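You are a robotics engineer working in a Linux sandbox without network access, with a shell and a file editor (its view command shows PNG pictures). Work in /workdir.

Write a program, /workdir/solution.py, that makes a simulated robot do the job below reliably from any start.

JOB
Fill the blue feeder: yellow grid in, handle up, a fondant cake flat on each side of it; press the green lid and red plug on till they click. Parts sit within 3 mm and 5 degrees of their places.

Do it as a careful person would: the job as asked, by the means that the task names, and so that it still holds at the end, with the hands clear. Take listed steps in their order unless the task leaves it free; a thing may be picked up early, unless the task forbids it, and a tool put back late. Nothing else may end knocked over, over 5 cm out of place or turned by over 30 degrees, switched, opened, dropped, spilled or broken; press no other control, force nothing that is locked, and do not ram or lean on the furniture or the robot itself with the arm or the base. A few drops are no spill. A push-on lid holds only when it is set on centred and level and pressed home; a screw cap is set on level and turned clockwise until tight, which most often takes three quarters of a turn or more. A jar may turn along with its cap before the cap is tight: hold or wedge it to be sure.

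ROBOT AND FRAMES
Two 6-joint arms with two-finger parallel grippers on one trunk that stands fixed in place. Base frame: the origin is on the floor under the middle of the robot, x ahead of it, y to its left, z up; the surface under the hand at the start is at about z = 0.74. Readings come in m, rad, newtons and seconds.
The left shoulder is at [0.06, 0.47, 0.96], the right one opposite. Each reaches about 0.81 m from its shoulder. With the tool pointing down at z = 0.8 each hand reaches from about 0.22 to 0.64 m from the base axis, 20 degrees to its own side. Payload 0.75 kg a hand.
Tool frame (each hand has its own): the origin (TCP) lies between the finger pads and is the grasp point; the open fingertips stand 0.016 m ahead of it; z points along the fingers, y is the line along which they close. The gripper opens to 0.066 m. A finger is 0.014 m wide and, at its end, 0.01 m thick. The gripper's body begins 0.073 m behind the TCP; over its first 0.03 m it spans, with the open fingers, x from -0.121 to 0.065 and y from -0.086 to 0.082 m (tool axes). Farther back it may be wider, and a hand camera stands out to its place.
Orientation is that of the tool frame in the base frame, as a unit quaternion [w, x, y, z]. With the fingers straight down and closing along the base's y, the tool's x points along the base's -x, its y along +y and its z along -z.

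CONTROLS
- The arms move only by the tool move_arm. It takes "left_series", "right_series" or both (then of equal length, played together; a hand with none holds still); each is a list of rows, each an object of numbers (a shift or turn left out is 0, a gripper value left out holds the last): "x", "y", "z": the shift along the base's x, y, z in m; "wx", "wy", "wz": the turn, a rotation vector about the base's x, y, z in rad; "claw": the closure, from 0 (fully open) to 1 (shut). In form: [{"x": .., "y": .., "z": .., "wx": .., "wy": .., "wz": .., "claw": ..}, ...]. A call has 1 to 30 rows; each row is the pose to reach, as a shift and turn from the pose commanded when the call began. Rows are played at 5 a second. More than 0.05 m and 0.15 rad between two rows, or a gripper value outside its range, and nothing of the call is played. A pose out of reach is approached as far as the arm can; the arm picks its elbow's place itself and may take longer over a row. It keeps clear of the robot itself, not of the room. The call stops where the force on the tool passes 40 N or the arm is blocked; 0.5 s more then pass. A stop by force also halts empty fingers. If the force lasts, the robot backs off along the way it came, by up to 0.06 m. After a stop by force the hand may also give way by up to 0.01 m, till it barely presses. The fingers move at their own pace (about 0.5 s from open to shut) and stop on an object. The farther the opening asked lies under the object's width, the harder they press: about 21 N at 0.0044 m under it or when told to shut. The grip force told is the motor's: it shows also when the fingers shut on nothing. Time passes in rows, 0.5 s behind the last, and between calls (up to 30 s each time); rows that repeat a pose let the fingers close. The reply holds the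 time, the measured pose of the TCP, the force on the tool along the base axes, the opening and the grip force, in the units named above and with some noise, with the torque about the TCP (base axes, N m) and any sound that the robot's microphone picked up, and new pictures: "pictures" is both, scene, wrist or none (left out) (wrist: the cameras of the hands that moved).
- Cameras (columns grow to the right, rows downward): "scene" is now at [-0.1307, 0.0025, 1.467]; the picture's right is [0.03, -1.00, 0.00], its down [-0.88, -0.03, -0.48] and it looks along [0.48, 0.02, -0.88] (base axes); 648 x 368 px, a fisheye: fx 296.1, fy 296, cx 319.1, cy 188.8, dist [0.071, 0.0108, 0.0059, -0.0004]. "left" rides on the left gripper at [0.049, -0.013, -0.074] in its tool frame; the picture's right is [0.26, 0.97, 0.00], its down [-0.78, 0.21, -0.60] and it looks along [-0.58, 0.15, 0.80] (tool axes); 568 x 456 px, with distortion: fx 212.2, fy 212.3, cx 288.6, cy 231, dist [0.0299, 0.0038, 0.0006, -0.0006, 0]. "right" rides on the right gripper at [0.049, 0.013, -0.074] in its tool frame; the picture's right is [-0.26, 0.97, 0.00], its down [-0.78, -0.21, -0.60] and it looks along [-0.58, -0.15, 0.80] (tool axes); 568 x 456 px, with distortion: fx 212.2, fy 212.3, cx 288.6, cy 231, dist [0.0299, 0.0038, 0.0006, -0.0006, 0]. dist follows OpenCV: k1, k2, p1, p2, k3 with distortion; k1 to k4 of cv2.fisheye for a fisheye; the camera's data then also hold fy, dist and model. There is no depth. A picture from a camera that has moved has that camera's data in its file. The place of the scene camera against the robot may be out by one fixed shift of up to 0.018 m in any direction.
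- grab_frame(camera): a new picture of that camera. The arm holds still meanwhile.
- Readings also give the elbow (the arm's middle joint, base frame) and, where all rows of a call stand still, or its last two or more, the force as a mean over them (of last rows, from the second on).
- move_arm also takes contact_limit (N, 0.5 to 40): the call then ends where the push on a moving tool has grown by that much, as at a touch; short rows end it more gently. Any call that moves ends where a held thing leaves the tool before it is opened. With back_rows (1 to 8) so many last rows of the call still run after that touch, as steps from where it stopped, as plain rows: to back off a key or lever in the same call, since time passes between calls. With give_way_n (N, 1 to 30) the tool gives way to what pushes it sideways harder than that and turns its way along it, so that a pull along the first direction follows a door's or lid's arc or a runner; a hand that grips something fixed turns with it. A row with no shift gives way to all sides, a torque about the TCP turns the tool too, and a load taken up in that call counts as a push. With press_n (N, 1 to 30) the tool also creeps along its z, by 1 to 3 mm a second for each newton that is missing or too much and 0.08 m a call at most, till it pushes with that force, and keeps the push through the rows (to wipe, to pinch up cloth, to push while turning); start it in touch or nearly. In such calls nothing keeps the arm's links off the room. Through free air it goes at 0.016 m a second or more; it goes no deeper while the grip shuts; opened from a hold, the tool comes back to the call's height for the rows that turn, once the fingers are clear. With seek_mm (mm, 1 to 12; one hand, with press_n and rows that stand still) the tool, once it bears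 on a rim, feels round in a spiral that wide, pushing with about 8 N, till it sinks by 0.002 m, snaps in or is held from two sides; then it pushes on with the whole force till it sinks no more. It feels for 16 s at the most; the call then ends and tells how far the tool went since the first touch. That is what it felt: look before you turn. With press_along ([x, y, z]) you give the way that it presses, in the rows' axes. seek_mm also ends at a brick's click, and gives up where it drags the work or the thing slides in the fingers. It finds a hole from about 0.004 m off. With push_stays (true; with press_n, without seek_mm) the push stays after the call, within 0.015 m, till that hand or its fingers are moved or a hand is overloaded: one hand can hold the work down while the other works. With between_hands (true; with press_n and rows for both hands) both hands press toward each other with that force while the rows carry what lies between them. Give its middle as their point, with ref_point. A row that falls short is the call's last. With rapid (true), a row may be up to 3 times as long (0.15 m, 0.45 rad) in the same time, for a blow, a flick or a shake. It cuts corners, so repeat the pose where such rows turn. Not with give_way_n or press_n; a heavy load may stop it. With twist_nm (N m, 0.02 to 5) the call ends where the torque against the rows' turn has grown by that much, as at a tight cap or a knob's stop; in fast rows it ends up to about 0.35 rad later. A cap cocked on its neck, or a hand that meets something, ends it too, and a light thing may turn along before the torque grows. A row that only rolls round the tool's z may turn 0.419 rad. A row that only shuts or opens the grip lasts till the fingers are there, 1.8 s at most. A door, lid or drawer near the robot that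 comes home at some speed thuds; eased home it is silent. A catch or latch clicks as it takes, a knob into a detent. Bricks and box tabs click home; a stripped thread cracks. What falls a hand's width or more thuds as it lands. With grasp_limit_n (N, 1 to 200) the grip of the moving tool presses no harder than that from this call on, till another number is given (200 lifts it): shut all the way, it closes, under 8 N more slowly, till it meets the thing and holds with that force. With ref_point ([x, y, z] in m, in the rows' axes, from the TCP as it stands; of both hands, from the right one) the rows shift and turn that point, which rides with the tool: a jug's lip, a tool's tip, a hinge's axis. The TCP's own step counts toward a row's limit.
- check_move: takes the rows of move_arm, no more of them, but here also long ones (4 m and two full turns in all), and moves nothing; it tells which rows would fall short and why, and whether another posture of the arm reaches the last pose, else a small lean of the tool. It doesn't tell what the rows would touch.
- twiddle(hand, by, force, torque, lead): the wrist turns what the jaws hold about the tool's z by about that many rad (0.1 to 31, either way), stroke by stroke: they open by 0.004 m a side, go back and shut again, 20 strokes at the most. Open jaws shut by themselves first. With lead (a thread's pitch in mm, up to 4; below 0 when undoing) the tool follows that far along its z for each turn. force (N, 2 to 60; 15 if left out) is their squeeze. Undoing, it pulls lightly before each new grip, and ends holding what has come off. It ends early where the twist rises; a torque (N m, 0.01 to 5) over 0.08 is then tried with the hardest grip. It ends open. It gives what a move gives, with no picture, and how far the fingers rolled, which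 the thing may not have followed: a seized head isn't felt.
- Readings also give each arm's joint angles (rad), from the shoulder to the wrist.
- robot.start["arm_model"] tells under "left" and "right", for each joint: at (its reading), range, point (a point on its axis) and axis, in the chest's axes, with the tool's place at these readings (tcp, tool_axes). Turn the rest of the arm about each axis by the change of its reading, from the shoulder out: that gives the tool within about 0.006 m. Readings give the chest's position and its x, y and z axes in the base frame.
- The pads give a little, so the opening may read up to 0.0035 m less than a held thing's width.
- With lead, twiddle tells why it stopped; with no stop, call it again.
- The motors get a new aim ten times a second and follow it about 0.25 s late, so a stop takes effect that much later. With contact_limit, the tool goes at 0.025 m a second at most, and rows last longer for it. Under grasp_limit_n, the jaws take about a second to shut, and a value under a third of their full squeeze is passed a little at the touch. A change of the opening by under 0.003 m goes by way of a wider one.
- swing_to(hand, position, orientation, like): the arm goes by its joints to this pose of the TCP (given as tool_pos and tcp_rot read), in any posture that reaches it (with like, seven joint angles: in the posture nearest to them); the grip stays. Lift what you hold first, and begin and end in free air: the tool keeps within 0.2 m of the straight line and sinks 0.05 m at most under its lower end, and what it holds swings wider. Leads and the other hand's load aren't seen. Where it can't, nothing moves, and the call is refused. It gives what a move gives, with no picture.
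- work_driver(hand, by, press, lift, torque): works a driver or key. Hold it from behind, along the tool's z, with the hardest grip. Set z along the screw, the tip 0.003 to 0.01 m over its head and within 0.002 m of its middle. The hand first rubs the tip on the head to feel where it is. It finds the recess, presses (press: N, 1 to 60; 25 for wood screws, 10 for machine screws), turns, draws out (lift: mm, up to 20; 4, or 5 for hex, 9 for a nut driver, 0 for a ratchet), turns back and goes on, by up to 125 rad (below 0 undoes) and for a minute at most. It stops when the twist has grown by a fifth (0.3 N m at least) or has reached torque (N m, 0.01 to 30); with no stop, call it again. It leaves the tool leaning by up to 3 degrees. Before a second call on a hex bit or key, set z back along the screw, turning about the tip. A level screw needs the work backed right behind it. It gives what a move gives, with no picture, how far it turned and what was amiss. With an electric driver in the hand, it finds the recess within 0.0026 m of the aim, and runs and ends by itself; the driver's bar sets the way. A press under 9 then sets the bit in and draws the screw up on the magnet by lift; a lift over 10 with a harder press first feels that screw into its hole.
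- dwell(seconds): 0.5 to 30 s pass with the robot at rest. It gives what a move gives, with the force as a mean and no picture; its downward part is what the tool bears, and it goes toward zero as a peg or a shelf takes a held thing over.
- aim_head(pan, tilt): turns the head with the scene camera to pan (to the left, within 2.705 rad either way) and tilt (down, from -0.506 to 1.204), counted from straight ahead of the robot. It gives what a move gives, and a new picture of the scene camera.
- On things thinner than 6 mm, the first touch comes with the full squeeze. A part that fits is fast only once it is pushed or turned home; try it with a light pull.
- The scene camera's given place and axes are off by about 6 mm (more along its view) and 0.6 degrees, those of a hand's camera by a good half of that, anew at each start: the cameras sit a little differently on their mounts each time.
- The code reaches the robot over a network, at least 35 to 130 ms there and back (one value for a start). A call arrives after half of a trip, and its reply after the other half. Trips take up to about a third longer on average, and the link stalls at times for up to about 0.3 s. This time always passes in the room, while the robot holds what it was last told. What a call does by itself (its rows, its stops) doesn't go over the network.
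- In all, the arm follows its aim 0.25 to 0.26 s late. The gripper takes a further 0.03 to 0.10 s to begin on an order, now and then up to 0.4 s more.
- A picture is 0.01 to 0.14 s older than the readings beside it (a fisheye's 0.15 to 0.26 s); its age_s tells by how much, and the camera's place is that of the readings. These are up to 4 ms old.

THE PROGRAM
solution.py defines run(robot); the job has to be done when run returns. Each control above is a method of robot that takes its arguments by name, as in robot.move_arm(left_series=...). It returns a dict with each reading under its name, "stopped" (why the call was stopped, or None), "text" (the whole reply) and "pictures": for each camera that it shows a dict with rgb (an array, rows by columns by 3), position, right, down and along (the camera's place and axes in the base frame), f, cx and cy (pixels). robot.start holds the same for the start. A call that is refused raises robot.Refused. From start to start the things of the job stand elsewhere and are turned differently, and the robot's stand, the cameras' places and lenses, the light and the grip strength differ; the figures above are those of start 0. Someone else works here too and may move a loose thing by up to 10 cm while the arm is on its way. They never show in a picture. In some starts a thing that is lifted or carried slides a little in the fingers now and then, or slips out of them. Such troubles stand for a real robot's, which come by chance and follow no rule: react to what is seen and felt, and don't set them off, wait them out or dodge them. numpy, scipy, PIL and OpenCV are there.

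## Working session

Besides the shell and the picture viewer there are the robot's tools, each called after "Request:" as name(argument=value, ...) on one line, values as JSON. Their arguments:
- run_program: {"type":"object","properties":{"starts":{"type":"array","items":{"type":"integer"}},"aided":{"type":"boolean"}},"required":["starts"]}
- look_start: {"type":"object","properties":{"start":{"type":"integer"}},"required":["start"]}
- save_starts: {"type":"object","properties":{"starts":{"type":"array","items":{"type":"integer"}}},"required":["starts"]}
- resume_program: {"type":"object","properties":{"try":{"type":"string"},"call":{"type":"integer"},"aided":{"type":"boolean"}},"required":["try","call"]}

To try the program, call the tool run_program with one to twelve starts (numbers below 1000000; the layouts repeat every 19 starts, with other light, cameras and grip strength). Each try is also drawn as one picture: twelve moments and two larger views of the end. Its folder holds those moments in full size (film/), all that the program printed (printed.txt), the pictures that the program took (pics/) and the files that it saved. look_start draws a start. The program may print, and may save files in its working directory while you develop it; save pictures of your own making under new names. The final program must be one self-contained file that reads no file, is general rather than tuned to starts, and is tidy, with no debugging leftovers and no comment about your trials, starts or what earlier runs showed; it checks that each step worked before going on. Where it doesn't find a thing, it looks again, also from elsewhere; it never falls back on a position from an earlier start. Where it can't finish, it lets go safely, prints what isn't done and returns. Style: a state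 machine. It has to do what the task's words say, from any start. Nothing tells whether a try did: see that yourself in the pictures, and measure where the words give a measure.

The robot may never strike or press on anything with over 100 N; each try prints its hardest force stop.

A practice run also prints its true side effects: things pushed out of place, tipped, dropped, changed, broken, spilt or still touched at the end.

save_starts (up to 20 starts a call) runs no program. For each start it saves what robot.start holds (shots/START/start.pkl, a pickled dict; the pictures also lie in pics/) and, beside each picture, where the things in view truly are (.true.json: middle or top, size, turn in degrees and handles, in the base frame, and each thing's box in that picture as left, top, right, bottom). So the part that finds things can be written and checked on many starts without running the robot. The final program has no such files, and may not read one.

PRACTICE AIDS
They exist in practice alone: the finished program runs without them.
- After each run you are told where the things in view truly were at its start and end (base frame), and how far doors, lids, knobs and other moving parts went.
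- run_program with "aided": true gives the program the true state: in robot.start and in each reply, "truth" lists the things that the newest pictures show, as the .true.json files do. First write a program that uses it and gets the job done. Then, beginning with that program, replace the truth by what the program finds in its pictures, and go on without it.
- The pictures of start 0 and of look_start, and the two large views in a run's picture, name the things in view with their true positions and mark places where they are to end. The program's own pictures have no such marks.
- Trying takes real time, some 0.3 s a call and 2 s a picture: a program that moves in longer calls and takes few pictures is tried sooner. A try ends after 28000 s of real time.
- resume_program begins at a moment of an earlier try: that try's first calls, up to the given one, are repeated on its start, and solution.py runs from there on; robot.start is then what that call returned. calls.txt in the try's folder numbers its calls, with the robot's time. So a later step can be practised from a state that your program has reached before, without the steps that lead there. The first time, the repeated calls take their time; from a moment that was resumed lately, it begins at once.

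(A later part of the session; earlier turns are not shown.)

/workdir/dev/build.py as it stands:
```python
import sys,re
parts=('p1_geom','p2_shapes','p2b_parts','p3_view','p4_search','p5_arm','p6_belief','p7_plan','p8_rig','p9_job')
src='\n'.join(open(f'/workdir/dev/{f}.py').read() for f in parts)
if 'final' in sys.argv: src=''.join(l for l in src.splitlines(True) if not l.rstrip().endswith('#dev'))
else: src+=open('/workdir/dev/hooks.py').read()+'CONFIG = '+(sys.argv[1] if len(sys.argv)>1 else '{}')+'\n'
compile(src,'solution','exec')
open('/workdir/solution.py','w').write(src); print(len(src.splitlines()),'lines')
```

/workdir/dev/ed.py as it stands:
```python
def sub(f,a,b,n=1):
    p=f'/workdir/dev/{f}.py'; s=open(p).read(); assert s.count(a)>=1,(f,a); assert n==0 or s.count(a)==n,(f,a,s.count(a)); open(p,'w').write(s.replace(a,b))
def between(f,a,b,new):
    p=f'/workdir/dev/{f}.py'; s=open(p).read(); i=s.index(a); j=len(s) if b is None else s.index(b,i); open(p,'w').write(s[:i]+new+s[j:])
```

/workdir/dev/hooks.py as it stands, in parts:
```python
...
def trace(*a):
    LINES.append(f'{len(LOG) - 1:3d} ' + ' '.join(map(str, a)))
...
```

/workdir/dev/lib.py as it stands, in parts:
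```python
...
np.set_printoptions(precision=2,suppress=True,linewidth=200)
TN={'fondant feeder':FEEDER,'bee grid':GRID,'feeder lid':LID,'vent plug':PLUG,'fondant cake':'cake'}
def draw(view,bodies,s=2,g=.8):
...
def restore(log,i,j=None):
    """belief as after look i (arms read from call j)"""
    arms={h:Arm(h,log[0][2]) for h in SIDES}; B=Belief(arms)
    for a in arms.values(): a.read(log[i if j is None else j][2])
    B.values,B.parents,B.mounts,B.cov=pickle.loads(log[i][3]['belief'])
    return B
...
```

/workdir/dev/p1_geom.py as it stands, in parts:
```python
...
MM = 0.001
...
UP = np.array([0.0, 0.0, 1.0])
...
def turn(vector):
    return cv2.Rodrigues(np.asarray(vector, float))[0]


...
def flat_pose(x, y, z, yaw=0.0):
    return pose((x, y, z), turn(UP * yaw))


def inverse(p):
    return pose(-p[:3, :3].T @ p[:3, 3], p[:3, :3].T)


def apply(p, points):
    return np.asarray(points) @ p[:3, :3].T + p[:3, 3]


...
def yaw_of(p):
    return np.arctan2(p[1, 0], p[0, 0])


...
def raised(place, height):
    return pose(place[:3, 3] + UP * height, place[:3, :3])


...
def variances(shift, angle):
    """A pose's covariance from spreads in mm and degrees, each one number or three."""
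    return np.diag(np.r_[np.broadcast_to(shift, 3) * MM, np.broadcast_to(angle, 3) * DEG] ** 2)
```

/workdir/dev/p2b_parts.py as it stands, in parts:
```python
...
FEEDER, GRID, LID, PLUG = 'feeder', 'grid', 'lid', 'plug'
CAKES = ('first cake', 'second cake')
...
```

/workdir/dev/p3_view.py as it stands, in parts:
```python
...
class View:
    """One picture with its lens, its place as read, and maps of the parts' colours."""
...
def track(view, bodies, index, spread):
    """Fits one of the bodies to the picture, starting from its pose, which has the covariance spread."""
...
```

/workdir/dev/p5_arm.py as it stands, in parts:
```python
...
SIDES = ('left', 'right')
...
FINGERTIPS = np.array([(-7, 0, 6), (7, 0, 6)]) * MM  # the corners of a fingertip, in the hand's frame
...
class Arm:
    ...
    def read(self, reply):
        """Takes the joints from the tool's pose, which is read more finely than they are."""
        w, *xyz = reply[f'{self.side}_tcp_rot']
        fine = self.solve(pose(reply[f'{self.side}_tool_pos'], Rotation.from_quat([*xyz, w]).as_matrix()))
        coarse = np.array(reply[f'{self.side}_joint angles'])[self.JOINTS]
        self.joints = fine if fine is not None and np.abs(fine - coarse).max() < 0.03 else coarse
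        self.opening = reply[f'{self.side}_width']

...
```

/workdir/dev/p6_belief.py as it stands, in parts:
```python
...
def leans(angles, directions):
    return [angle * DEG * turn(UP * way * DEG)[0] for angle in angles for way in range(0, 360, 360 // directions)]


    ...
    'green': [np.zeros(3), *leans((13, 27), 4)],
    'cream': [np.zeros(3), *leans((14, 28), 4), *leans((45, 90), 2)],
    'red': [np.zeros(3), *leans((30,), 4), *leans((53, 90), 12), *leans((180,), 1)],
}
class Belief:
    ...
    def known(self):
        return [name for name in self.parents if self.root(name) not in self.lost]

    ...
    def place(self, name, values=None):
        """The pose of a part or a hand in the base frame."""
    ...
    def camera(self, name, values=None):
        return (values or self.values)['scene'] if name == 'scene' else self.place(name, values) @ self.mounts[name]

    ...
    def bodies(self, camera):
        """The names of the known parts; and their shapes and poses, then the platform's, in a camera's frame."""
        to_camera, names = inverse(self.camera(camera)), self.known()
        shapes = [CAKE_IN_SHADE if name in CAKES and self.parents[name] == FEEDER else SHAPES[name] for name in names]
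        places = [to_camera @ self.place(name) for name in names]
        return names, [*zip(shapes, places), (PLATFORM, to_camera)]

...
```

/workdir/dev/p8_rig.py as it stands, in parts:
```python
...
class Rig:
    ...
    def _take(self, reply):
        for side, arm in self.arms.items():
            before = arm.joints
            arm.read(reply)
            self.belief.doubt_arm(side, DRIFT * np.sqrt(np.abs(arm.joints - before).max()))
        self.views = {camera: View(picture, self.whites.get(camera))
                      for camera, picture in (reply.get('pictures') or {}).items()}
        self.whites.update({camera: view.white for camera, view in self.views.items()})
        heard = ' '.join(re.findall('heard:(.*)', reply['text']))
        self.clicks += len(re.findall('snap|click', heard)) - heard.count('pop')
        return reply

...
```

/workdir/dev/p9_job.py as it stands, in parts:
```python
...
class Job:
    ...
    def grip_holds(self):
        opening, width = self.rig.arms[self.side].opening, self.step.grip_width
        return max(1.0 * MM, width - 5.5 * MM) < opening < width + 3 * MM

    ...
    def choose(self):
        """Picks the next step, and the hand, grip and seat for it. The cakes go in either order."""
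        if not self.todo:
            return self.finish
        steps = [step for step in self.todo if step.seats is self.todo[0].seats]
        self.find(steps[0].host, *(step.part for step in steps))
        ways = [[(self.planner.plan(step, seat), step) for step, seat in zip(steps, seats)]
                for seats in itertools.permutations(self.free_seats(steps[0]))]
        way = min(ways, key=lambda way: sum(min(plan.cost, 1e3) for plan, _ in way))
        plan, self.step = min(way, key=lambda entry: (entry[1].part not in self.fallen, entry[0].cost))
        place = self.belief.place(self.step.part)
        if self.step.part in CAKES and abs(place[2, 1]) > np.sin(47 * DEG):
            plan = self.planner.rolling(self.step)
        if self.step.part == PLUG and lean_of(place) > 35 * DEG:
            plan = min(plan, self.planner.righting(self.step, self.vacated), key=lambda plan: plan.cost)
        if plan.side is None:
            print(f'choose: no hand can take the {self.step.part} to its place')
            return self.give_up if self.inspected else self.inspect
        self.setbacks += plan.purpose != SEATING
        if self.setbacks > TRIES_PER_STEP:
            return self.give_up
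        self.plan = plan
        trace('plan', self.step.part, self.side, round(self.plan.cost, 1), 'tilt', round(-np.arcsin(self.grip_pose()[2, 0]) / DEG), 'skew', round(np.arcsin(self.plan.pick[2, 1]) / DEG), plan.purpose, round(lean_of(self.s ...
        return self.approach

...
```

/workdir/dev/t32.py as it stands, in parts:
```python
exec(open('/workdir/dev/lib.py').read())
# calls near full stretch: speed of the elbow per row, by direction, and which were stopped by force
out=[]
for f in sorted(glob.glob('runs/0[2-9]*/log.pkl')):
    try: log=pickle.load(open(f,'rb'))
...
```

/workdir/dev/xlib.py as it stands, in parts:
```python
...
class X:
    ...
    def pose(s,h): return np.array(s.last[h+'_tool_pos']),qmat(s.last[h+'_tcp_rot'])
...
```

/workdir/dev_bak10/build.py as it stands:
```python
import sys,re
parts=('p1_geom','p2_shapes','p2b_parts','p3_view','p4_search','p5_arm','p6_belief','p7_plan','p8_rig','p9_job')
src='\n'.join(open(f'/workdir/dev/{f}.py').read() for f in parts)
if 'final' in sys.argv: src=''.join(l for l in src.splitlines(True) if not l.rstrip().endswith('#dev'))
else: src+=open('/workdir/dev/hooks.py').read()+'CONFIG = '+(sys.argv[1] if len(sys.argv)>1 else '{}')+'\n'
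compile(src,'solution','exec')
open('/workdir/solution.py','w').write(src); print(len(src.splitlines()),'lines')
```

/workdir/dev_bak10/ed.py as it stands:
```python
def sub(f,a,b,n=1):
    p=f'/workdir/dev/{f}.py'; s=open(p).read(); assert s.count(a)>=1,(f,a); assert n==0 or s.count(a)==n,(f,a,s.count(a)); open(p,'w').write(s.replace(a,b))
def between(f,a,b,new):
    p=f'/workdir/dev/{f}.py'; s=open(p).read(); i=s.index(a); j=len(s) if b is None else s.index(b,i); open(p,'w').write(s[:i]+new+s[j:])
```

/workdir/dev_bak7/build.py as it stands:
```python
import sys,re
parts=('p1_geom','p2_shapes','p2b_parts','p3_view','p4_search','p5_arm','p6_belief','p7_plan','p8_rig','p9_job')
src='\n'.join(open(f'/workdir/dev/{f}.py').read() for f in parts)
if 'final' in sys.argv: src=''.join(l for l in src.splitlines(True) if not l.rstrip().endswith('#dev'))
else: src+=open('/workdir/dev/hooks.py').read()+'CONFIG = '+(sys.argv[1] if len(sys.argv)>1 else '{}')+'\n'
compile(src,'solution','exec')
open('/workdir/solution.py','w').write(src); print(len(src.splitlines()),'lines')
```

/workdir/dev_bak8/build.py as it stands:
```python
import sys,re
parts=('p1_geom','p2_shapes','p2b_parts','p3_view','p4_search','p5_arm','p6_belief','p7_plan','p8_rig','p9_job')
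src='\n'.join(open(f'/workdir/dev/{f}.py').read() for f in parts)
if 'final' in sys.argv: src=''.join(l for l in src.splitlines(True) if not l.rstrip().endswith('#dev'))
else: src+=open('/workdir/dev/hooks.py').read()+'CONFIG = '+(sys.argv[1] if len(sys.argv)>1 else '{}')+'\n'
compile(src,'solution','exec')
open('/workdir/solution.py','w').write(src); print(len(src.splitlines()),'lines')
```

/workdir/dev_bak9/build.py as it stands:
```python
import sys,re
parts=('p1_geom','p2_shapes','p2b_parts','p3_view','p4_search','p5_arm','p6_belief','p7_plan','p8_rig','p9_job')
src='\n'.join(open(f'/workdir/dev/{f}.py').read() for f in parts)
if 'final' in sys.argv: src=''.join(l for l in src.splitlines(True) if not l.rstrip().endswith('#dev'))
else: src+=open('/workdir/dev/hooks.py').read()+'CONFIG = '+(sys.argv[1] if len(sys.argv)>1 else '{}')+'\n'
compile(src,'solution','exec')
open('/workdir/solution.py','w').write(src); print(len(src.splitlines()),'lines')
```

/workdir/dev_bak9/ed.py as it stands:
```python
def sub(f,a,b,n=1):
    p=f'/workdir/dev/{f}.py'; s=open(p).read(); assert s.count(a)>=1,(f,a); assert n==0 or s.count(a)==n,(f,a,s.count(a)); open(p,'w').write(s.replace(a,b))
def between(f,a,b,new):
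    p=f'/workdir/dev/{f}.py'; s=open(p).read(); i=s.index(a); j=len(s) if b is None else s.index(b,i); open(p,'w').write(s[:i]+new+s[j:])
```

```bash
cd /workdir; grep -l "left the tool\|left the fingers" runs/*/trace.txt | while read f; do echo "$f  drops:$(grep -c DROP $f)"; grep -B3 -A0 "TEXT.*left the tool\|TROUBLE.*left the fingers" $f | grep -v "see \|steer" | cut -c1-170; done 2>/dev/null | head -120; ls runs | wc -l; du -sh runs; df -h /workdir | tail -1
```

```text
runs/009_start20/trace.txt  drops:0
109    in hand [-2.4 -0.1 0.1 0.6 -0.1 0.4]
109 == carry lid
113    TEXT stopped in row 10 (right hand): the held thing left the tool; the commanded pose is now the measured one
runs/018_start27/trace.txt  drops:0
113    offset [-0.8 -0.5 52.4 -0.6 -0.0 0.3] in hand [2.4 -0.1 3.3 0.3 -0.5 -0.2] TRUE -0.8 -0.6 z818 yaw0 feeder [515, 53, 767]
113 == lower_cake second cake
117    TEXT stopped in row 1 (left hand): the held thing left the tool; the commanded pose is now the measured one
runs/023_start43/trace.txt  drops:2
 15    grip error [0.7 -1.1 0.6 0.0 -0.3 -0.4]
 15 == grasp lid
 16    width 0.0366
 17    TEXT stopped in row 6 (right hand): the held thing left the tool; the commanded pose is now the measured one
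runs/023_start66/trace.txt  drops:3
 31    in hand [-0.0 -0.1 -0.4 -0.5 0.6 0.1]
 31 == carry lid
 37    TEXT stopped in row 13 (left hand): the held thing left the tool; the commanded pose is now the measured one
runs/024_start68/trace.txt  drops:0
104    in hand [-1.5 0.2 0.7 0.2 -0.8 0.1]
104 == carry second cake
107    TEXT stopped in row 20 (left hand): the held thing left the tool; the commanded pose is now the measured one
--
182    grip error [-0.4 1.0 -2.1 0.5 -0.1 0.0]
182 == grasp lid
183    width 0.0368
184    TEXT stopped in row 6 (left hand): the held thing left the tool; the commanded pose is now the measured one
runs/026_start78/trace.txt  drops:0
 25    in hand [0.9 -0.2 0.4 0.7 1.2 -0.3]
 25 == carry lid
 29    TEXT stopped in row 8 (right hand): the held thing left the tool; the commanded pose is now the measured one
runs/026_start81/trace.txt  drops:0
 20    in hand [-0.0 0.2 -0.9 -0.4 -0.2 0.1]
 20 == carry lid
 24    TEXT stopped in row 12 (right hand): the held thing left the tool; the commanded pose is now the measured one
--
 41    grip error [-1.3 -1.5 -1.2 0.2 -0.0 0.4]
 41 == grasp lid
 42    width 0.0369
 43    TEXT stopped in row 6 (right hand): the held thing left the tool; the commanded pose is now the measured one
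runs/041_start231/trace.txt  drops:0
143 == carry second cake
145    TEXT stopped in row 6 (left hand): the held thing left the tool; the commanded pose is now the measured one
runs/041_start246/trace.txt  drops:0
225    grip error [-0.4 -0.1 1.2 -0.1 0.1 0.0]
225 == grasp lid
226    width 0.0366
227    TEXT stopped in row 6 (right hand): the held thing left the tool; the commanded pose is now the measured one
runs/043_start221/trace.txt  drops:2
163    offset [0.0 0.1 53.7 0.5 0.2 -0.2] in hand [0.8 -0.7 0.7 -1.2 -0.1 -0.2] TRUE -0.5 -0.5 z818 yaw0 feeder [334, 45, 767]
163 == lower_cake first cake
170 TROUBLE the first cake has left the fingers
--
211    offset [1.5 2.8 50.8 1.3 -1.2 -0.1] in hand [-1.0 -1.6 -1.9 -0.4 -1.3 -0.3] TRUE 0.6 0.5 z816 yaw0 feeder [336, 45, 770]
211    tips 30.6 off 4.31
222 TROUBLE the first cake has left the fingers
115
6.6G	runs
/dev/vda        252G  8.4G   73G  11% /
```

```bash
cd /workdir; grep -H "searched.*EST" runs/0[2-4]*/trace.txt | grep "missing \[\]" | awk -F: '{print $1": "$2$3}' | sed 's/runs.//; s/.trace.txt//; s/searched.*missing ..//' > /tmp/loc.txt; wc -l /tmp/loc.txt; python3 - <<'E'
import re,glob
for f in sorted(glob.glob('/workdir/runs/0[2-4]*/trace.txt')):
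    st=''
    for l in open(f):
        m=re.match(r'\s*(\d+) == (\w+) (.*)',l)
        if m: st,part=m[2],m[3]
        if st=='locate' and 'cake' in part and 'searched' in l and 'missing []' in l: print(f[14:-10],l.strip()[:4],l.split('missing []')[1].strip())
E
```

```text
177 /tmp/loc.txt
020_start38 51   EST [381.  48. 759.] tilt 0 TRUE [(369, 48, 766, 0), (406, 470, 759, 0)]
020_start38 116  EST [428. 258. 759.] tilt 0 TRUE [(368, 51, 766, 0), (421, 261, 759, 0)]
021_start41 64   EST [403.  40. 759.] tilt 0 TRUE [(399, 36, 759, 0), (400, 311, 759, 0)]
021_start41 136  EST [ 357. -106.  766.] tilt 0 TRUE [(351, -108, 766, 0), (415, -111, 766, 0)]
021_start43 57   EST [547. 197. 759.] tilt 0 TRUE [(458, 385, 759, 0), (538, 187, 759, 0)]
021_start43 122  EST [513.  12. 767.] tilt 0 TRUE [(448, 14, 766, 0), (507, 5, 766, 0)]
021_start44 56   EST [417.  98. 766.] tilt 0 TRUE [(414, 380, 759, 0), (416, 96, 766, 0)]
021_start44 98   EST [367. 105. 766.] tilt 0 TRUE [(363, 104, 766, 0), (420, 96, 766, 0)]
024_start68 111  EST [430. 320. 759.] tilt 0 TRUE [(400, 60, 766, 0), (433, 315, 759, 0)]
027_start77 57   EST [456.  63. 767.] tilt 0 TRUE [(390, 396, 759, 0), (449, 61, 766, 0)]
027_start77 95   EST [479. 295. 759.] tilt 0 TRUE [(447, 58, 766, 0), (473, 291, 759, 0)]
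027_start79 98   EST [ 357. -108.  766.] tilt 0 TRUE [(351, -115, 766, 0), (400, 311, 759, 0)]
027_start79 144  EST [448. 217. 759.] tilt 0 TRUE [(351, -111, 766, 0), (445, 209, 759, 0)]
027_start80 75   EST [385.  13. 767.] tilt 0 TRUE [(386, 15, 766, 0), (420, 362, 759, 0)]
027_start80 109  EST [469. 188. 759.] tilt 0 TRUE [(387, 14, 766, 0), (467, 189, 759, 0)]
027_start82 97   EST [535. 230. 759.] tilt 0 TRUE [(414, 380, 759, 0), (524, 227, 759, 0)]
027_start82 163  EST [394.  88. 819.] tilt 28 TRUE [(417, 229, 761, 90), (419, 96, 766, 0)]
027_start82 173  EST [398.  88. 817.] tilt 32 TRUE [(417, 229, 761, 90), (419, 96, 766, 0)]
027_start82 180  EST [395. 100. 818.] tilt 30 TRUE [(417, 229, 761, 90), (419, 96, 766, 0)]
027_start82 186  EST [420. 107. 791.] tilt 31 TRUE [(417, 229, 761, 90), (419, 96, 766, 0)]
027_start82 196  EST [392.  94. 819.] tilt 28 TRUE [(417, 229, 761, 90), (419, 96, 766, 0)]
027_start82 203  EST [420. 106. 793.] tilt 31 TRUE [(417, 229, 761, 90), (419, 96, 766, 0)]
027_start82 209  EST [428. 103. 774.] tilt 96 TRUE [(417, 229, 761, 90), (419, 96, 766, 0)]
027_start82 214  EST [429. 236. 761.] tilt 13 TRUE [(417, 229, 761, 90), (419, 96, 766, 0)]
027_start82 228  EST [427. 231. 760.] tilt 0 TRUE [(417, 229, 761, 90), (419, 96, 766, 0)]
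027_start83 65   EST [393. 346. 759.] tilt 0 TRUE [(389, 347, 759, 0), (517, 387, 759, 0)]
027_start83 128  EST [471.  87. 767.] tilt 0 TRUE [(407, 95, 766, 0), (468, 91, 766, 0)]
028_start79 99   EST [ 363. -108.  766.] tilt 0 TRUE [(354, -114, 766, 0), (400, 311, 759, 0)]
028_start79 140  EST [468. 223. 759.] tilt 0 TRUE [(352, -114, 766, 0), (464, 214, 759, 0)]
028_start80 66   EST [387.  14. 766.] tilt 0 TRUE [(385, 15, 766, 0), (420, 362, 759, 0)]
028_start80 105  EST [483. 193. 759.] tilt 0 TRUE [(387, 13, 766, 0), (482, 193, 759, 0)]
028_start82 91   EST [535. 240. 759.] tilt 0 TRUE [(414, 380, 759, 0), (524, 234, 759, 0)]
028_start82 193  EST [417. 218. 759.] tilt 0 TRUE [(408, 213, 759, 0), (419, 96, 766, 0)]
028_start82 202  EST [417. 218. 759.] tilt 0 TRUE [(408, 213, 759, 0), (419, 96, 766, 0)]
028_start82 211  EST [417. 218. 759.] tilt 0 TRUE [(408, 213, 759, 0), (419, 96, 766, 0)]
028_start83 60   EST [406. 318. 759.] tilt 0 TRUE [(401, 320, 759, 0), (517, 387, 759, 0)]
028_start83 129  EST [414.  91. 767.] tilt 0 TRUE [(409, 93, 766, 0), (469, 91, 766, 0)]
029_start85 75   EST [534. 357. 759.] tilt 0 TRUE [(399, 346, 759, 0), (531, 344, 759, 0)]
029_start85 134  EST [401. 347. 759.] tilt 0 TRUE [(401, 337, 759, 0), (450, 43, 766, 0)]
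029_start86 112  EST [425. 195. 759.] tilt 0 TRUE [(282, 355, 759, 0), (412, 182, 759, 0)]
029_start86 200  EST [288. 366. 759.] tilt 0 TRUE [(264, 66, 766, 0), (282, 358, 759, 0)]
029_start87 66   EST [492. 330. 759.] tilt 0 TRUE [(348, 403, 759, 0), (489, 320, 759, 0)]
029_start87 118  EST [362. 408. 759.] tilt 0 TRUE [(363, 403, 759, 0), (402, 57, 766, 0)]
030_start86 63   EST [388. 187. 759.] tilt 0 TRUE [(282, 355, 759, 0), (384, 182, 759, 0)]
030_start86 132  EST [294. 373. 759.] tilt 0 TRUE [(291, 370, 759, 0), (317, 68, 766, 0)]
030_start88 61   EST [416. 407. 759.] tilt 0 TRUE [(401, 403, 759, 0), (467, 342, 759, 0)]
030_start88 143  EST [450. 335. 759.] tilt 0 TRUE [(291, 57, 766, 0), (433, 335, 759, 0)]
031_start89 19   EST [495. 219. 762.] tilt 90 TRUE [(448, 455, 759, 0), (497, 219, 761, 90)]
031_start89 36   EST [521. 195. 762.] tilt 89 TRUE [(448, 455, 759, 0), (522, 196, 761, 90)]
032_start89 20   EST [488. 226. 762.] tilt 91 TRUE [(448, 455, 759, 0), (488, 226, 761, 90)]
032_start89 36   EST [473. 243. 759.] tilt 0 TRUE [(448, 455, 759, 0), (472, 241, 759, 0)]
032_start89 52   EST [447. 269. 762.] tilt 91 TRUE [(446, 267, 761, 90), (448, 455, 759, 0)]
032_start89 66   EST [438. 277. 759.] tilt 0 TRUE [(439, 275, 761, 90), (448, 455, 759, 0)]
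032_start90 20   EST [553. 394. 759.] tilt 0 TRUE [(413, 383, 759, 0), (543, 389, 761, 90)]
032_start90 37   EST [535. 388. 760.] tilt 0 TRUE [(413, 383, 759, 0), (530, 378, 759, 0)]
032_start90 51   EST [539. 391. 762.] tilt 89 TRUE [(413, 383, 759, 0), (532, 382, 761, 90)]
032_start90 66   
041_start231 148  EST [408. -99. 766.] tilt 0 TRUE [(350, -105, 766, 0), (405, -103, 766, 0)]
043_start219 59   EST [342. 100. 814.] tilt 2 TRUE [(282, 355, 759, 0), (330, 104, 813, 0)]
043_start219 137  EST [290. 173. 766.] tilt 88 TRUE [(300, 174, 759, 0), (316, 65, 766, 0)]
043_start219 153  EST [310. 179. 759.] tilt 89 TRUE [(300, 174, 759, 0), (317, 61, 766, 0)]
043_start219 169  EST [302. 145. 767.] tilt 90 TRUE [(298, 138, 759, 0), (317, 57, 766, 0)]
043_start219 184  EST [308. 159. 759.] tilt 0 TRUE [(300, 154, 759, 0), (315, 74, 766, 0)]
043_start220 98   EST [416. 101. 812.] tilt 4 TRUE [(348, 403, 759, 0), (420, 100, 812, 5)]
043_start220 172  EST [406. 186. 759.] tilt 0 TRUE [(411, 182, 759, 0), (462, 59, 766, 0)]
043_start221 60   EST [292.  59. 765.] tilt 100 TRUE [(285, 54, 766, 0), (354, 397, 759, 0)]
043_start221 76   EST [325.  56. 766.] tilt 0 TRUE [(317, 51, 766, 0), (354, 397, 759, 0)]
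043_start221 135  EST [315.  50. 816.] tilt 2 TRUE [(303, 40, 816, 0), (354, 397, 759, 0)]
043_start221 174  EST [379.  50. 818.] tilt 2 TRUE [(354, 397, 759, 0), (368, 43, 816, 0)]
043_start221 226  EST [373.  63. 815.] tilt 1 TRUE [(354, 397, 759, 0), (362, 54, 816, 0)]
043_start221 276  EST [290.  63. 819.] tilt 28 TRUE [(323, 61, 765, 90), (354, 397, 759, 0)]
043_start221 286  EST [315.  69. 777.] tilt 47 TRUE [(323, 61, 765, 90), (354, 397, 759, 0)]
043_start221 293  EST [331.  67. 767.] tilt 91 TRUE [(323, 61, 765, 90), (354, 397, 759, 0)]
043_start221 313  EST [263.  69. 807.] tilt 35 TRUE [(269, 62, 765, 90), (354, 397, 759, 0)]
043_start222 103  EST [336.  49. 767.] tilt 0 TRUE [(333, 43, 766, 0), (448, 455, 759, 0)]
043_start222 190  EST [431.  99. 814.] tilt 0 TRUE [(335, 42, 766, 0), (427, 93, 813, 0)]
043_start223 54   EST [406.  47. 767.] tilt 0 TRUE [(397, 54, 766, 0), (413, 383, 759, 0)]
043_start223 113  EST [478. 276. 759.] tilt 0 TRUE [(399, 55, 766, 0), (465, 282, 759, 0)]
043_start224 109  EST [373. -82. 811.] tilt 3 TRUE [(309, 180, 759, 0), (371, -85, 811, 3)]
043_start224 174  EST [351.  79. 770.] tilt 23 TRUE [(342, 97, 759, 0), (346, -90, 766, 0)]
043_start224 181  EST [346. 100. 759.] tilt 0 TRUE [(342, 97, 759, 0), (346, -90, 766, 0)]
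```

```bash
cd /workdir; cat > dev/t33.py <<'E'
exec(open('/workdir/dev/lib.py').read())
# flat against on-side fit of a cake, in the hand cameras' views
def rolled(place,h):
    m=pose(UP*19*MM); return place@m@pose(rotation=turn([np.pi/2,0,0]))@inverse(m)
for f in sys.argv[1:]:
    log=pickle.load(open(f+'/log.pkl','rb')); st=''; out=[]
    for i,(n,kw,r,ex) in enumerate(log):
        if 'belief' in ex and st in('approach','roll','check','reach') and ex.get('lost') is not None:
            for name in [x for x in ex['names'] if x in CAKES]:
                B=restore(log,i); B.lost=ex['lost']
                if name not in B.known(): continue
                p=B.place(name); c=apply(p,UP*19*MM)
                T=[t for t in r.get('truth',[]) if t['name']=='fondant cake']
                if not T: continue
                t=min(T,key=lambda t:np.linalg.norm(c-t['centre']))
                if t['centre'][2]>0.775: continue
                floor=c[2]-(21 if abs(p[2,1])>.7 else 19)*MM
                flat=flat_pose(c[0],c[1],floor,yaw_of(p)); side=raised(rolled(flat,0),2*MM); res=[]
                for cam in [k for k in ex['bodies'] if k in SIDES]:
                    v=View(r['pictures'][cam]); names,bodies=B.bodies(cam); k=names.index(name); sup=[]
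                    for pl in (flat,side):
                        bodies[k]=bodies[k][0],inverse(B.camera(cam))@pl
                        s=track(v,bodies,k,variances(3,1)); sup.append(s.support if s else 0)
                    res.append(sup[0]-sup[1])
                if res: out.append('%s%s%s:'%(st[:2],'*SIDE*' if t.get('tilt',0)>45 else '','F' if t['centre'][2]>0.7635 else '')+'/'.join('%.2f'%x for x in res))
        for s,_ in ex.get('states',[]): st=s
    print(f[5:],*out)
E
python3 dev/t33.py runs/042_* runs/043_start219 runs/043_start221 2>&1 | cut -c1-700
```

```text
042_start227 ap:0.17 re:0.16 re:0.17 chF:0.00/0.03 chF:-0.02/0.19 ap:0.09 re:0.34 re:0.03 chF:-0.02/0.08 chF:0.00/0.18
042_start231 ap:-0.00 re:-0.05 re:0.08 chF:0.38/0.29 ap:-0.06 re:0.01 re:0.13 chF:0.21/0.03
042_start246 ap:0.16 re:0.18 re:0.20 chF:0.00/0.18 chF:0.00/0.23 ap:0.01 re:0.08 re:0.32 chF:-0.02/0.17
042_start250 ap:-0.01 re:-0.04 re:0.09 chF:0.10/0.23 ap:-0.00 re:0.07 re:0.18 chF:0.00/0.01 chF:-0.04/0.16 chF:-0.02/-0.01
042_start252 ap:0.16 re:0.16 re:0.16 chF:0.01/0.18 chF:0.00/0.20 ap:0.02 re:0.02 re:0.14 chF:0.09/0.06
042_start255 ap:0.16 re:0.16 re:0.20 chF:0.09/0.02 chF:0.08/0.05 ap:-0.04 re:0.09 re:-0.04 chF:-0.02/0.02 chF:0.00/0.02
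042_start262 ap:0.16 re:0.06 re:0.18 chF:0.00/0.00 chF:0.00/0.00 ap:0.40 re:-0.04 re:-0.06 chF:0.01/0.10
042_start265 ap:0.02 re:0.14 re:0.23 chF:-0.00/0.00 ap:0.24 re:0.03 re:0.04 chF:-0.02/0.01 chF:0.02/-0.01
043_start219 ap:0.09 re:0.13 re:0.11 chF:-0.02/0.13 ap:0.19 re:0.20 re:0.08 ap:-0.12 ro:0.02 ap:0.32 ro:0.16 ap:0.12 ro:0.07
043_start221 ap:0.03 re:0.14 re:0.16 apF:0.12 roF:0.22 apF:0.29 reF:0.37 reF:0.45 reF:0.51 reF:0.33 ap*SIDE*F:0.01 ap*SIDE*F:-0.06 ap*SIDE*F:-0.59 ro*SIDE*F:-0.55 ap*SIDE*F:0.34
```

```bash
cd /workdir; cat > dev/t34.py <<'E'
exec(open('/workdir/dev/lib.py').read())
# fingertips over the believed top of the cake while mend bears down
rows=[]
for f in sorted(glob.glob('runs/04[0-3]*')):
    log=pickle.load(open(f+'/log.pkl','rb')); st=''; last=None; done=False
    for i,(n,kw,r,ex) in enumerate(log):
        if 'belief' in ex: last=i
        if st=='mend' and not done:
            for h in SIDES:
                if len(kw.get(h+'_series',[]))==11 and i-last<12:
                    B=restore(log,last,i); tips=apply(inverse(B.place(FEEDER))@B.place(h),FINGERTIPS)[:,2].min()
                    rows.append((tips-44.7*MM)/MM); done=True
        for s,_ in ex.get('states',[]): st=s; done=False
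print(np.round(sorted(rows),1))
E
python3 dev/t34.py
```

```text
[-2.6 -2.6 -2.6 -2.3 -2.3 -2.2 -2.2 -2.2 -2.  -1.9 -1.9 -1.8 -1.7 -1.7 -1.6 -1.6 -1.6 -1.5 -1.1 -1.  -0.9 -0.8 -0.7 -0.4 -0.3 -0.3  0.2  0.3  0.3  0.4  0.4  0.5  0.8  0.9  1.   1.1  1.3]
```

```bash
cd /workdir; grep -h " width " runs/0[34]*/trace.txt | awk '{printf "%.4f\n",$3}' | sort -n | uniq -c | awk '{printf "%s:%s ",$2,$1}'; echo; cat > /tmp/e.py <<'E'
exec(open('/workdir/dev/ed.py').read())
sub('p6_belief',"""    'cream': [np.zeros(3), *leans((14, 28), 4), *leans((45, 90), 2)],
""","""    'cream': [np.zeros(3), *leans((14, 28), 4), *leans((45,), 2)],  # only a grip tells a cake's side from its top
""")
sub('p9_job',"opening < width + 3 * MM","opening < width + 2 * MM")
E
python3 /tmp/e.py; python3 dev/build.py "{'tip':1,'todo':['grid','first cake','second cake'],'cap':2500}"
```

```text
0.0023:1 0.0025:1 0.0026:2 0.0027:7 0.0028:7 0.0029:11 0.0030:5 0.0031:11 0.0032:2 0.0033:2 0.0281:3 0.0282:2 0.0283:2 0.0284:9 0.0285:6 0.0286:12 0.0287:8 0.0288:4 0.0289:3 0.0352:1 0.0354:2 0.0356:1 0.0358:3 0.0359:1 0.0360:1 0.0361:3 0.0362:4 0.0363:2 0.0364:2 0.0365:4 0.0366:3 0.0368:2 0.0369:3 0.0370:7 0.0371:1 0.0372:5 0.0379:1 0.0411:1 0.0412:3 0.0413:11 0.0414:17 0.0415:15 0.0416:22 0.0417:17 0.0418:5 0.0419:2 0.0420:4 0.0421:1 0.0423:1 0.0446:1 0.0448:1 0.0449:2 
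2196 lines
```

Request:
run_program(starts=[225,226,228,229], aided=true)

```text
start 225: the program ran to its end; ended at 516 s after 232 calls; force stops 0; side effects: none; picture: runs/044_start225/film.png
truly, at the start (base frame, m): fondant feeder middle [0.471, 0.065, 0.767], turned -72.0 degrees; bee grid middle [0.416, 0.218, 0.762], turned -90.0 degrees; fondant cake middle [0.412, 0.389, 0.759], turned -153.0 degrees; fondant cake middle [0.531, 0.343, 0.759], turned -105.0 degrees; feeder lid middle [0.459, -0.095, 0.754], turned -86.0 degrees; vent plug middle [0.485, -0.204, 0.751], turned -117.0 degrees; marker pen middle [0.63, 0.13, 0.749], turned -82.0 degrees; silicone spatula middle [0.66, 0.36, 0.746], turned -86.0 degrees; kitchen scale middle [0.44, -0.335, 0.749], turned -90.0 degrees
truly, at the end (base frame, m): fondant feeder middle [0.471, 0.065, 0.767], turned -72.0 degrees; bee grid middle [0.47, 0.064, 0.766], turned 108.0 degrees; fondant cake middle [0.5, 0.074, 0.766], turned -73.0 degrees; fondant cake middle [0.441, 0.055, 0.766], turned 107.0 degrees; feeder lid middle [0.459, -0.095, 0.754], turned -86.0 degrees; vent plug middle [0.485, -0.204, 0.751], turned -117.0 degrees; kitchen scale tare button middle [0.364, -0.39, 0.759], slid to -0.0 (shut 0.0, open 0.002); kitchen scale middle [0.44, -0.335, 0.749], turned -90.0 degrees; wire bow middle [0.648, 0.7, 0.75], turned -90.0 degrees
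truly, parts that move: kitchen scale tare button slides from 0 (shut) to 2 (open) mm: -0 at the start, -0 to -0 on the way, -0 at the end; opened carton front flap turns from 0 (shut) to 150 (open) degrees: -0 at the start, -0 to -0 on the way, -0 at the end; opened carton left flap turns from 0 (shut) to 150 (open) degrees: -0 at the start, -0 to -0 on the way, -0 at the end
grasp: the first cake lies on its side
grasp: the second cake lies on its side
The feeder is filled and shut.
t 516.0  grid [1.1 -0.4 0.8 0.0 0.3 -0.1] TRUE 0.6 -1.3 z767 yaw0 feeder [471, 65, 767];  first cake [-0.3 -0.5 -0.2 -0.0 0.2 -0.2] TRUE 0.4 -1.1 z766 yaw-1 feeder [471, 65, 767];  second cake [0.7 -0.1 -0.2 -0.1 -0.1 -0.1] TRUE 0.2 -0.1 z766 yaw-1 feeder [471, 65, 767];  review [] [-0.0 -0.7 -0.3 -0.0 0.1 -0.3] 0.67

start 226: the program ran to its end; ended at 542 s after 236 calls; force stops 0; side effects: none; picture: runs/044_start226/film.png
truly, at the start (base frame, m): fondant feeder middle [0.383, -0.04, 0.767], turned -85.0 degrees; bee grid middle [0.378, 0.121, 0.762], turned 30.0 degrees; fondant cake middle [0.346, 0.316, 0.759], turned 17.0 degrees; fondant cake middle [0.48, 0.284, 0.759], turned 124.0 degrees; feeder lid middle [0.384, -0.228, 0.754], turned -105.0 degrees; vent plug middle [0.529, -0.085, 0.751], turned 105.0 degrees; silicone spatula middle [0.61, 0.26, 0.746], turned -86.0 degrees; marker pen middle [0.58, 0.03, 0.749], turned -82.0 degrees; kitchen scale middle [0.39, -0.435, 0.749], turned -90.0 degrees; kitchen scale tare button middle [0.314, -0.49, 0.759], slid to -0.0 (shut 0.0, open 0.002); top wax paper sheet middle [0.664, -0.293, 0.741]; middle wax paper sheet middle [0.663, -0.295, 0.741]; bottom wax paper sheet middle [0.662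, -0.297, 0.74]
truly, at the end (base frame, m): fondant feeder middle [0.383, -0.04, 0.767], turned -85.0 degrees; bee grid middle [0.382, -0.039, 0.766], turned 95.0 degrees; fondant cake middle [0.414, -0.035, 0.766], turned 95.0 degrees; fondant cake middle [0.351, -0.042, 0.766], turned -85.0 degrees; feeder lid middle [0.384, -0.228, 0.754], turned -105.0 degrees; vent plug middle [0.529, -0.085, 0.751], turned 105.0 degrees; kitchen scale tare button middle [0.314, -0.49, 0.759], slid to -0.0 (shut 0.0, open 0.002); kitchen scale middle [0.39, -0.435, 0.749], turned -90.0 degrees; wire bow middle [0.598, 0.6, 0.75], turned -90.0 degrees
truly, parts that move: kitchen scale tare button slides from 0 (shut) to 2 (open) mm: -0 at the start, -0 to -0 on the way, -0 at the end; opened carton front flap turns from 0 (shut) to 150 (open) degrees: -0 at the start, -0 to -0 on the way, -0 at the end; opened carton left flap turns from 0 (shut) to 150 (open) degrees: -0 at the start, -0 to -0 on the way, -0 at the end
grasp: the first cake lies on its side
grasp: the second cake lies on its side
The feeder is filled and shut.
t 541.8  grid [-0.7 -0.3 0.9 0.1 0.3 -0.0] TRUE -1.1 -0.9 z767 yaw0 feeder [383, -40, 767];  first cake [-1.2 0.6 -0.1 0.0 -0.0 -0.3] TRUE -2.3 -0.2 z766 yaw0 feeder [383, -40, 767];  second cake [-0.0 -0.6 -0.2 -0.0 -0.0 0.1] TRUE -0.8 -0.6 z766 yaw0 feeder [383, -40, 767];  review [] [-1.1 0.3 -0.1 -0.0 -0.0 -0.4] 0.78

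start 228: the program ran to its end; ended at 592 s after 246 calls; force stops 0; side effects: none; picture: runs/044_start228/film.png
truly, at the start (base frame, m): fondant feeder middle [0.339, 0.064, 0.767], turned -94.0 degrees; bee grid middle [0.319, 0.212, 0.762], turned -97.0 degrees; fondant cake middle [0.406, 0.47, 0.759], turned 162.0 degrees; fondant cake middle [0.329, 0.319, 0.759], turned 171.0 degrees; feeder lid middle [0.335, -0.087, 0.754], turned -100.0 degrees; vent plug middle [0.354, -0.201, 0.751], turned 70.0 degrees; marker pen middle [0.53, 0.13, 0.749], turned -82.0 degrees; silicone spatula middle [0.56, 0.36, 0.746], turned -86.0 degrees; top wax paper sheet middle [0.614, -0.193, 0.741]; middle wax paper sheet middle [0.613, -0.195, 0.741]; bottom wax paper sheet middle [0.612, -0.197, 0.74]; kitchen scale middle [0.34, -0.335, 0.749], turned -90.0 degrees; opened carton front flap middle [0.788, 0.117, 0.985], turned to -0.0 degrees (shut 0.0, open 150.0)
truly, at the end (base frame, m): fondant feeder middle [0.339, 0.065, 0.767], turned -94.0 degrees; bee grid middle [0.338, 0.066, 0.766], turned 86.0 degrees; fondant cake middle [0.308, 0.068, 0.766], turned 86.0 degrees; fondant cake middle [0.37, 0.064, 0.766], turned -94.0 degrees; feeder lid middle [0.335, -0.087, 0.754], turned -100.0 degrees; vent plug middle [0.354, -0.201, 0.751], turned 70.0 degrees; kitchen scale tare button middle [0.264, -0.39, 0.759], slid to -0.0 (shut 0.0, open 0.002); kitchen scale middle [0.34, -0.335, 0.749], turned -90.0 degrees; wire bow middle [0.548, 0.7, 0.75], turned -90.0 degrees; silicone spatula middle [0.56, 0.36, 0.746], turned -86.0 degrees
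truly, parts that move: opened carton front flap turns from 0 (shut) to 150 (open) degrees: -0 at the start, -0 to -0 on the way, -0 at the end; kitchen scale tare button slides from 0 (shut) to 2 (open) mm: -0 at the start, -0 to -0 on the way, -0 at the end; opened carton left flap turns from 0 (shut) to 150 (open) degrees: -0 at the start, -0 to -0 on the way, -0 at the end
reach: the first cake isn't where it was
grasp: the first cake lies on its side
grasp: the second cake lies on its side
The feeder is filled and shut.
t 591.5  grid [0.3 0.8 0.7 -0.1 -0.2 -0.2] TRUE 0.9 1.1 z767 yaw0 feeder [339, 65, 767];  first cake [1.0 0.2 -0.1 -0.0 0.0 -0.3] TRUE 1.2 0.5 z766 yaw0 feeder [339, 65, 767];  second cake [-0.1 -0.8 -0.1 0.0 -0.0 -0.1] TRUE 0.8 -0.4 z766 yaw0 feeder [339, 65, 767];  review [] [0.2 0.0 -0.2 0.0 -0.0 -0.4] 0.18

start 229: the program ran to its end; ended at 549 s after 256 calls; force stops 0; side effects: none; picture: runs/044_start229/film.png
truly, at the start (base frame, m): fondant feeder middle [0.481, 0.055, 0.767], turned -95.0 degrees; bee grid middle [0.448, 0.248, 0.762], turned -108.0 degrees; fondant cake middle [0.39, 0.396, 0.759], turned -61.0 degrees; fondant cake middle [0.543, 0.419, 0.759], turned 89.0 degrees; feeder lid middle [0.476, -0.091, 0.754], turned -88.0 degrees; vent plug middle [0.394, -0.201, 0.751], turned -49.0 degrees; kitchen scale middle [0.44, -0.335, 0.749], turned -90.0 degrees; kitchen scale tare button middle [0.364, -0.39, 0.759], slid to -0.0 (shut 0.0, open 0.002); marker pen middle [0.63, 0.13, 0.749], turned -82.0 degrees; silicone spatula middle [0.66, 0.36, 0.746], turned -86.0 degrees
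truly, at the end (base frame, m): fondant feeder middle [0.478, 0.055, 0.767], turned -95.0 degrees; bee grid middle [0.477, 0.055, 0.766], turned 85.0 degrees; fondant cake middle [0.508, 0.053, 0.766], turned 85.0 degrees; fondant cake middle [0.446, 0.059, 0.766], turned -95.0 degrees; feeder lid middle [0.476, -0.091, 0.754], turned -88.0 degrees; vent plug middle [0.394, -0.201, 0.751], turned -49.0 degrees; kitchen scale tare button middle [0.364, -0.39, 0.759], slid to -0.0 (shut 0.0, open 0.002); kitchen scale middle [0.44, -0.335, 0.749], turned -90.0 degrees; wire bow middle [0.648, 0.7, 0.75], turned -90.0 degrees
truly, parts that move: kitchen scale tare button slides from 0 (shut) to 2 (open) mm: -0 at the start, -0 to -0 on the way, -0 at the end; opened carton front flap turns from 0 (shut) to 150 (open) degrees: -0 at the start, -0 to -0 on the way, -0 at the end; opened carton left flap turns from 0 (shut) to 150 (open) degrees: -0 at the start, -0 to -0 on the way, -0 at the end
approach: the grid isn't where it was
grasp: the first cake lies on its side
grasp: the second cake lies on its side
The feeder is filled and shut.
t 548.9  grid [-0.0 0.7 1.0 0.0 -0.2 0.0] TRUE -0.1 1.0 z767 yaw0 feeder [478, 55, 767];  first cake [0.7 0.8 -0.2 0.0 0.0 -0.1] TRUE 1.2 0.7 z766 yaw0 feeder [478, 55, 767];  second cake [-0.5 1.5 -0.1 0.0 0.1 -0.7] TRUE -0.5 2.3 z766 yaw-1 feeder [478, 55, 767];  second cake [-0.4 0.4 -0.2 0.0 0.1 -0.5] TRUE 0.6 1.4 z766 yaw0 feeder [478, 55, 767];  review [] [0.9 0.3 -0.3 0.0 -0.0 0.2] 0.66
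```

```bash
cd /workdir; python3 dev/build.py final; awk 'length>120' solution.py | wc -l; grep -n "#dev\|trace(\|note(\|overlay(\|LOG\|truth\|pickle\|open(" solution.py; python3 -m pyflakes solution.py 2>&1 | head; sed -n 1,215p solution.py
```

```text
2036 lines
0
python3.13: No module named pyflakes
import collections
import itertools
import re

import cv2
import numpy as np
from scipy.spatial.transform import Rotation

MM = 0.001
DEG = np.pi / 180
TABLE = 0.74
UP = np.array([0.0, 0.0, 1.0])


# ------------------------------------------------------------------ poses

def turn(vector):
    return cv2.Rodrigues(np.asarray(vector, float))[0]


def turn_vector(matrix):
    return Rotation.from_matrix(matrix).as_rotvec()


def pose(position=(0, 0, 0), rotation=np.eye(3)):
    result = np.eye(4)
    result[:3, :3], result[:3, 3] = rotation, position
    return result


def flat_pose(x, y, z, yaw=0.0):
    return pose((x, y, z), turn(UP * yaw))


def inverse(p):
    return pose(-p[:3, :3].T @ p[:3, 3], p[:3, :3].T)


def apply(p, points):
    return np.asarray(points) @ p[:3, :3].T + p[:3, 3]


def nudged(p, step):
    """The pose shifted by step[:3] and turned about its own origin by step[3:]."""
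    return pose(p[:3, 3] + step[:3], turn(step[3:]) @ p[:3, :3])


def difference(a, b):
    """The step that nudges b onto a."""
    return np.r_[a[:3, 3] - b[:3, 3], turn_vector(a[:3, :3] @ b[:3, :3].T)]


def yaw_of(p):
    return np.arctan2(p[1, 0], p[0, 0])


def lean_of(p):
    return np.arccos(np.clip(p[2, 2], -1, 1))


def wrapped(angle, period=2 * np.pi):
    return (angle + period / 2) % period - period / 2


def unit(vectors):
    return vectors / np.maximum(np.linalg.norm(vectors, axis=-1, keepdims=True), 1e-12)


def orthonormal(matrix):
    u, _, v = np.linalg.svd(matrix)
    return u @ v


def angle_about(axis, a, b):
    """The turn about axis that takes a toward b."""
    return np.arctan2(np.linalg.det([axis, a, b]), a @ b - (a @ axis) * (b @ axis))


def raised(place, height):
    return pose(place[:3, 3] + UP * height, place[:3, :3])


def sideways(offset):
    """How far an offset (shift and turn) takes the edges of a part sideways."""
    return np.linalg.norm([*offset[:2], 0.05 * offset[5]])


def misfit(place, goal, tolerance):
    """How far a pose is off a goal along the goal's length, across it and in turn, in tolerances (mm, mm, degrees)."""
    miss = difference(place, goal)
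    along, across, _ = turn(-UP * yaw_of(goal)) @ miss[:3]
    return np.linalg.norm(np.array([along / MM, across / MM, miss[5] / DEG]) / tolerance)


def leaning(offset):
    return np.hypot(*offset[3:5])


def variances(shift, angle):
    """A pose's covariance from spreads in mm and degrees, each one number or three."""
    return np.diag(np.r_[np.broadcast_to(shift, 3) * MM, np.broadcast_to(angle, 3) * DEG] ** 2)



# ------------------------------------------------------------------ shapes

class Shape:
    """A part as boxes and upright drums, with sample points along its edges.

    Its origin is the middle of its underside. Lengths are given in mm.
    """

    SPACING = 3.0

    def __init__(self, colour, extent=(0, 0, 0)):
        self.colour = colour
        self.half_length, self.half_width, self.height = np.array(extent) * MM
        self.boxes, self.drums, self.samples = [], [], []

    def _add(self, points, tangent, normal_a, normal_b, rounding, mark):
        columns = [np.broadcast_to(c, points.shape) for c in (points * MM, tangent, normal_a, normal_b)]
        extras = np.broadcast_to([rounding * MM, mark * MM], (len(points), 2))
        self.samples.append(np.hstack(columns + [extras]))

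    def _line(self, start, end, normal_a, normal_b, rounding=0.0, mark=0, spacing=SPACING):
        length = np.linalg.norm(end - start)
        if length > 6:
            steps = np.linspace(2.5, length - 2.5, max(2, int(length / spacing)))
            tangent = (end - start) / length
            self._add(start + steps[:, None] * tangent, tangent, normal_a, normal_b, rounding, mark)

    def _circle(self, radius, z, outward, upward, rounding=0.0, mark=0):
        angles = np.linspace(0, 2 * np.pi, 60, endpoint=False)
        radial = np.c_[np.cos(angles), np.sin(angles), 0 * angles]
        self._add(radial * radius + UP * z, np.cross(UP, radial), radial * outward, UP * upward, rounding, mark)

    def box(self, xs, ys, zs, rounding=0.0):
        bounds, axes = np.array([xs, ys, zs], float), np.eye(3)
        self.boxes.append(bounds.T * MM)
        for along, i, j in itertools.product(range(3), (0, 1), (0, 1)):
            a, b = (along + 1) % 3, (along + 2) % 3
            corner = axes[a] * bounds[a, i] + axes[b] * bounds[b, j]
            ends = [corner + axes[along] * value for value in bounds[along]]
            self._line(*ends, axes[a] * (2 * i - 1), axes[b] * (2 * j - 1), rounding)
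        return self

    def drum(self, radius, zs, rounding=(0.0, 0.0)):
        self.drums.append(np.array([radius, *zs]) * MM)
        self._circle(radius, zs[0], 1, -1, rounding[0])
        self._circle(radius, zs[1], 1, 1, rounding[1])
        return self

    def slot(self, xs, ys, z):
        """The outline of an opening in a level face."""
        corners = np.array([[xs[0], ys[0], z], [xs[1], ys[0], z], [xs[1], ys[1], z], [xs[0], ys[1], z]], float)
        gap = min(np.ptp(xs), np.ptp(ys))
        for start, end in zip(corners, np.roll(corners, -1, 0)):
            self._line(start, end, np.cross(UP, unit(end - start)), UP, mark=gap, spacing=7.0)
        return self

    def bore(self, radius, z):
        self._circle(radius, z, -1, 1, mark=radius)
        return self

    def open_topped(self, wall):
        """Marks the inner edges of the rim with the wall's thickness, taken negative."""
        for rows in self.samples:
            inward = ((rows[:, 6:8] + rows[:, 9:11]) * rows[:, :2]).sum(1) < 0
            rows[inward & np.isclose(rows[:, 2], self.height), 13] = -wall * MM
        return self

    def edges(self, eye):
        """Edge samples, with the outlines of the drums as seen from eye."""
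        rows = list(self.samples)
        reach, bearing = np.hypot(*eye[:2]), np.arctan2(eye[1], eye[0])
        for radius, low, high in self.drums:
            for side in (-1, 1) if reach > radius * 1.1 else ():
                angle = bearing + side * np.arccos(radius / reach)
                radial = np.array([np.cos(angle), np.sin(angle), 0])
                rows.append([np.r_[radial * radius + UP * z, UP, radial, radial, 0, 0]
                             for z in np.linspace(low + 2 * MM, high - 2 * MM, 7)])
        return np.vstack(rows)

    def hit(self, eye, rays):
        """How far each ray goes till it meets the shape, and which face it meets."""
        depth, face = np.full(len(rays), np.inf), np.zeros(len(rays), int)
        rays = np.where(np.abs(rays) < 1e-9, 1e-9, rays)

        def keep(near, far, faces):
            nearer = (near <= far) & (near > 0) & (near < depth)
            depth[nearer], face[nearer] = near[nearer], faces[nearer]

        for low, high in self.boxes:
            a, b = (low - eye) / rays, (high - eye) / rays
            near = np.minimum(a, b)
            keep(near.max(1), np.maximum(a, b).min(1), near.argmax(1))
        for radius, low, high in self.drums:
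            square, half = (rays[:, :2] ** 2).sum(1), rays[:, :2] @ eye[:2]
            root = half ** 2 - square * (eye[:2] @ eye[:2] - radius ** 2)
            spread = np.sqrt(np.maximum(root, 0))
            a, b = (low - eye[2]) / rays[:, 2], (high - eye[2]) / rays[:, 2]
            side, cap = (-half - spread) / square, np.minimum(a, b)
            far = np.where(root > 0, np.minimum((spread - half) / square, np.maximum(a, b)), -np.inf)
            keep(np.maximum(side, cap), far, np.where(cap > side, 2, 3))
        return depth, face


def span(half):
    return -half, half



def feeder_shape():
    shape = Shape('blue', (58, 66, 54)).box(span(55.5), span(63.5), (0, 4))
    for side in (-1, 1):
```

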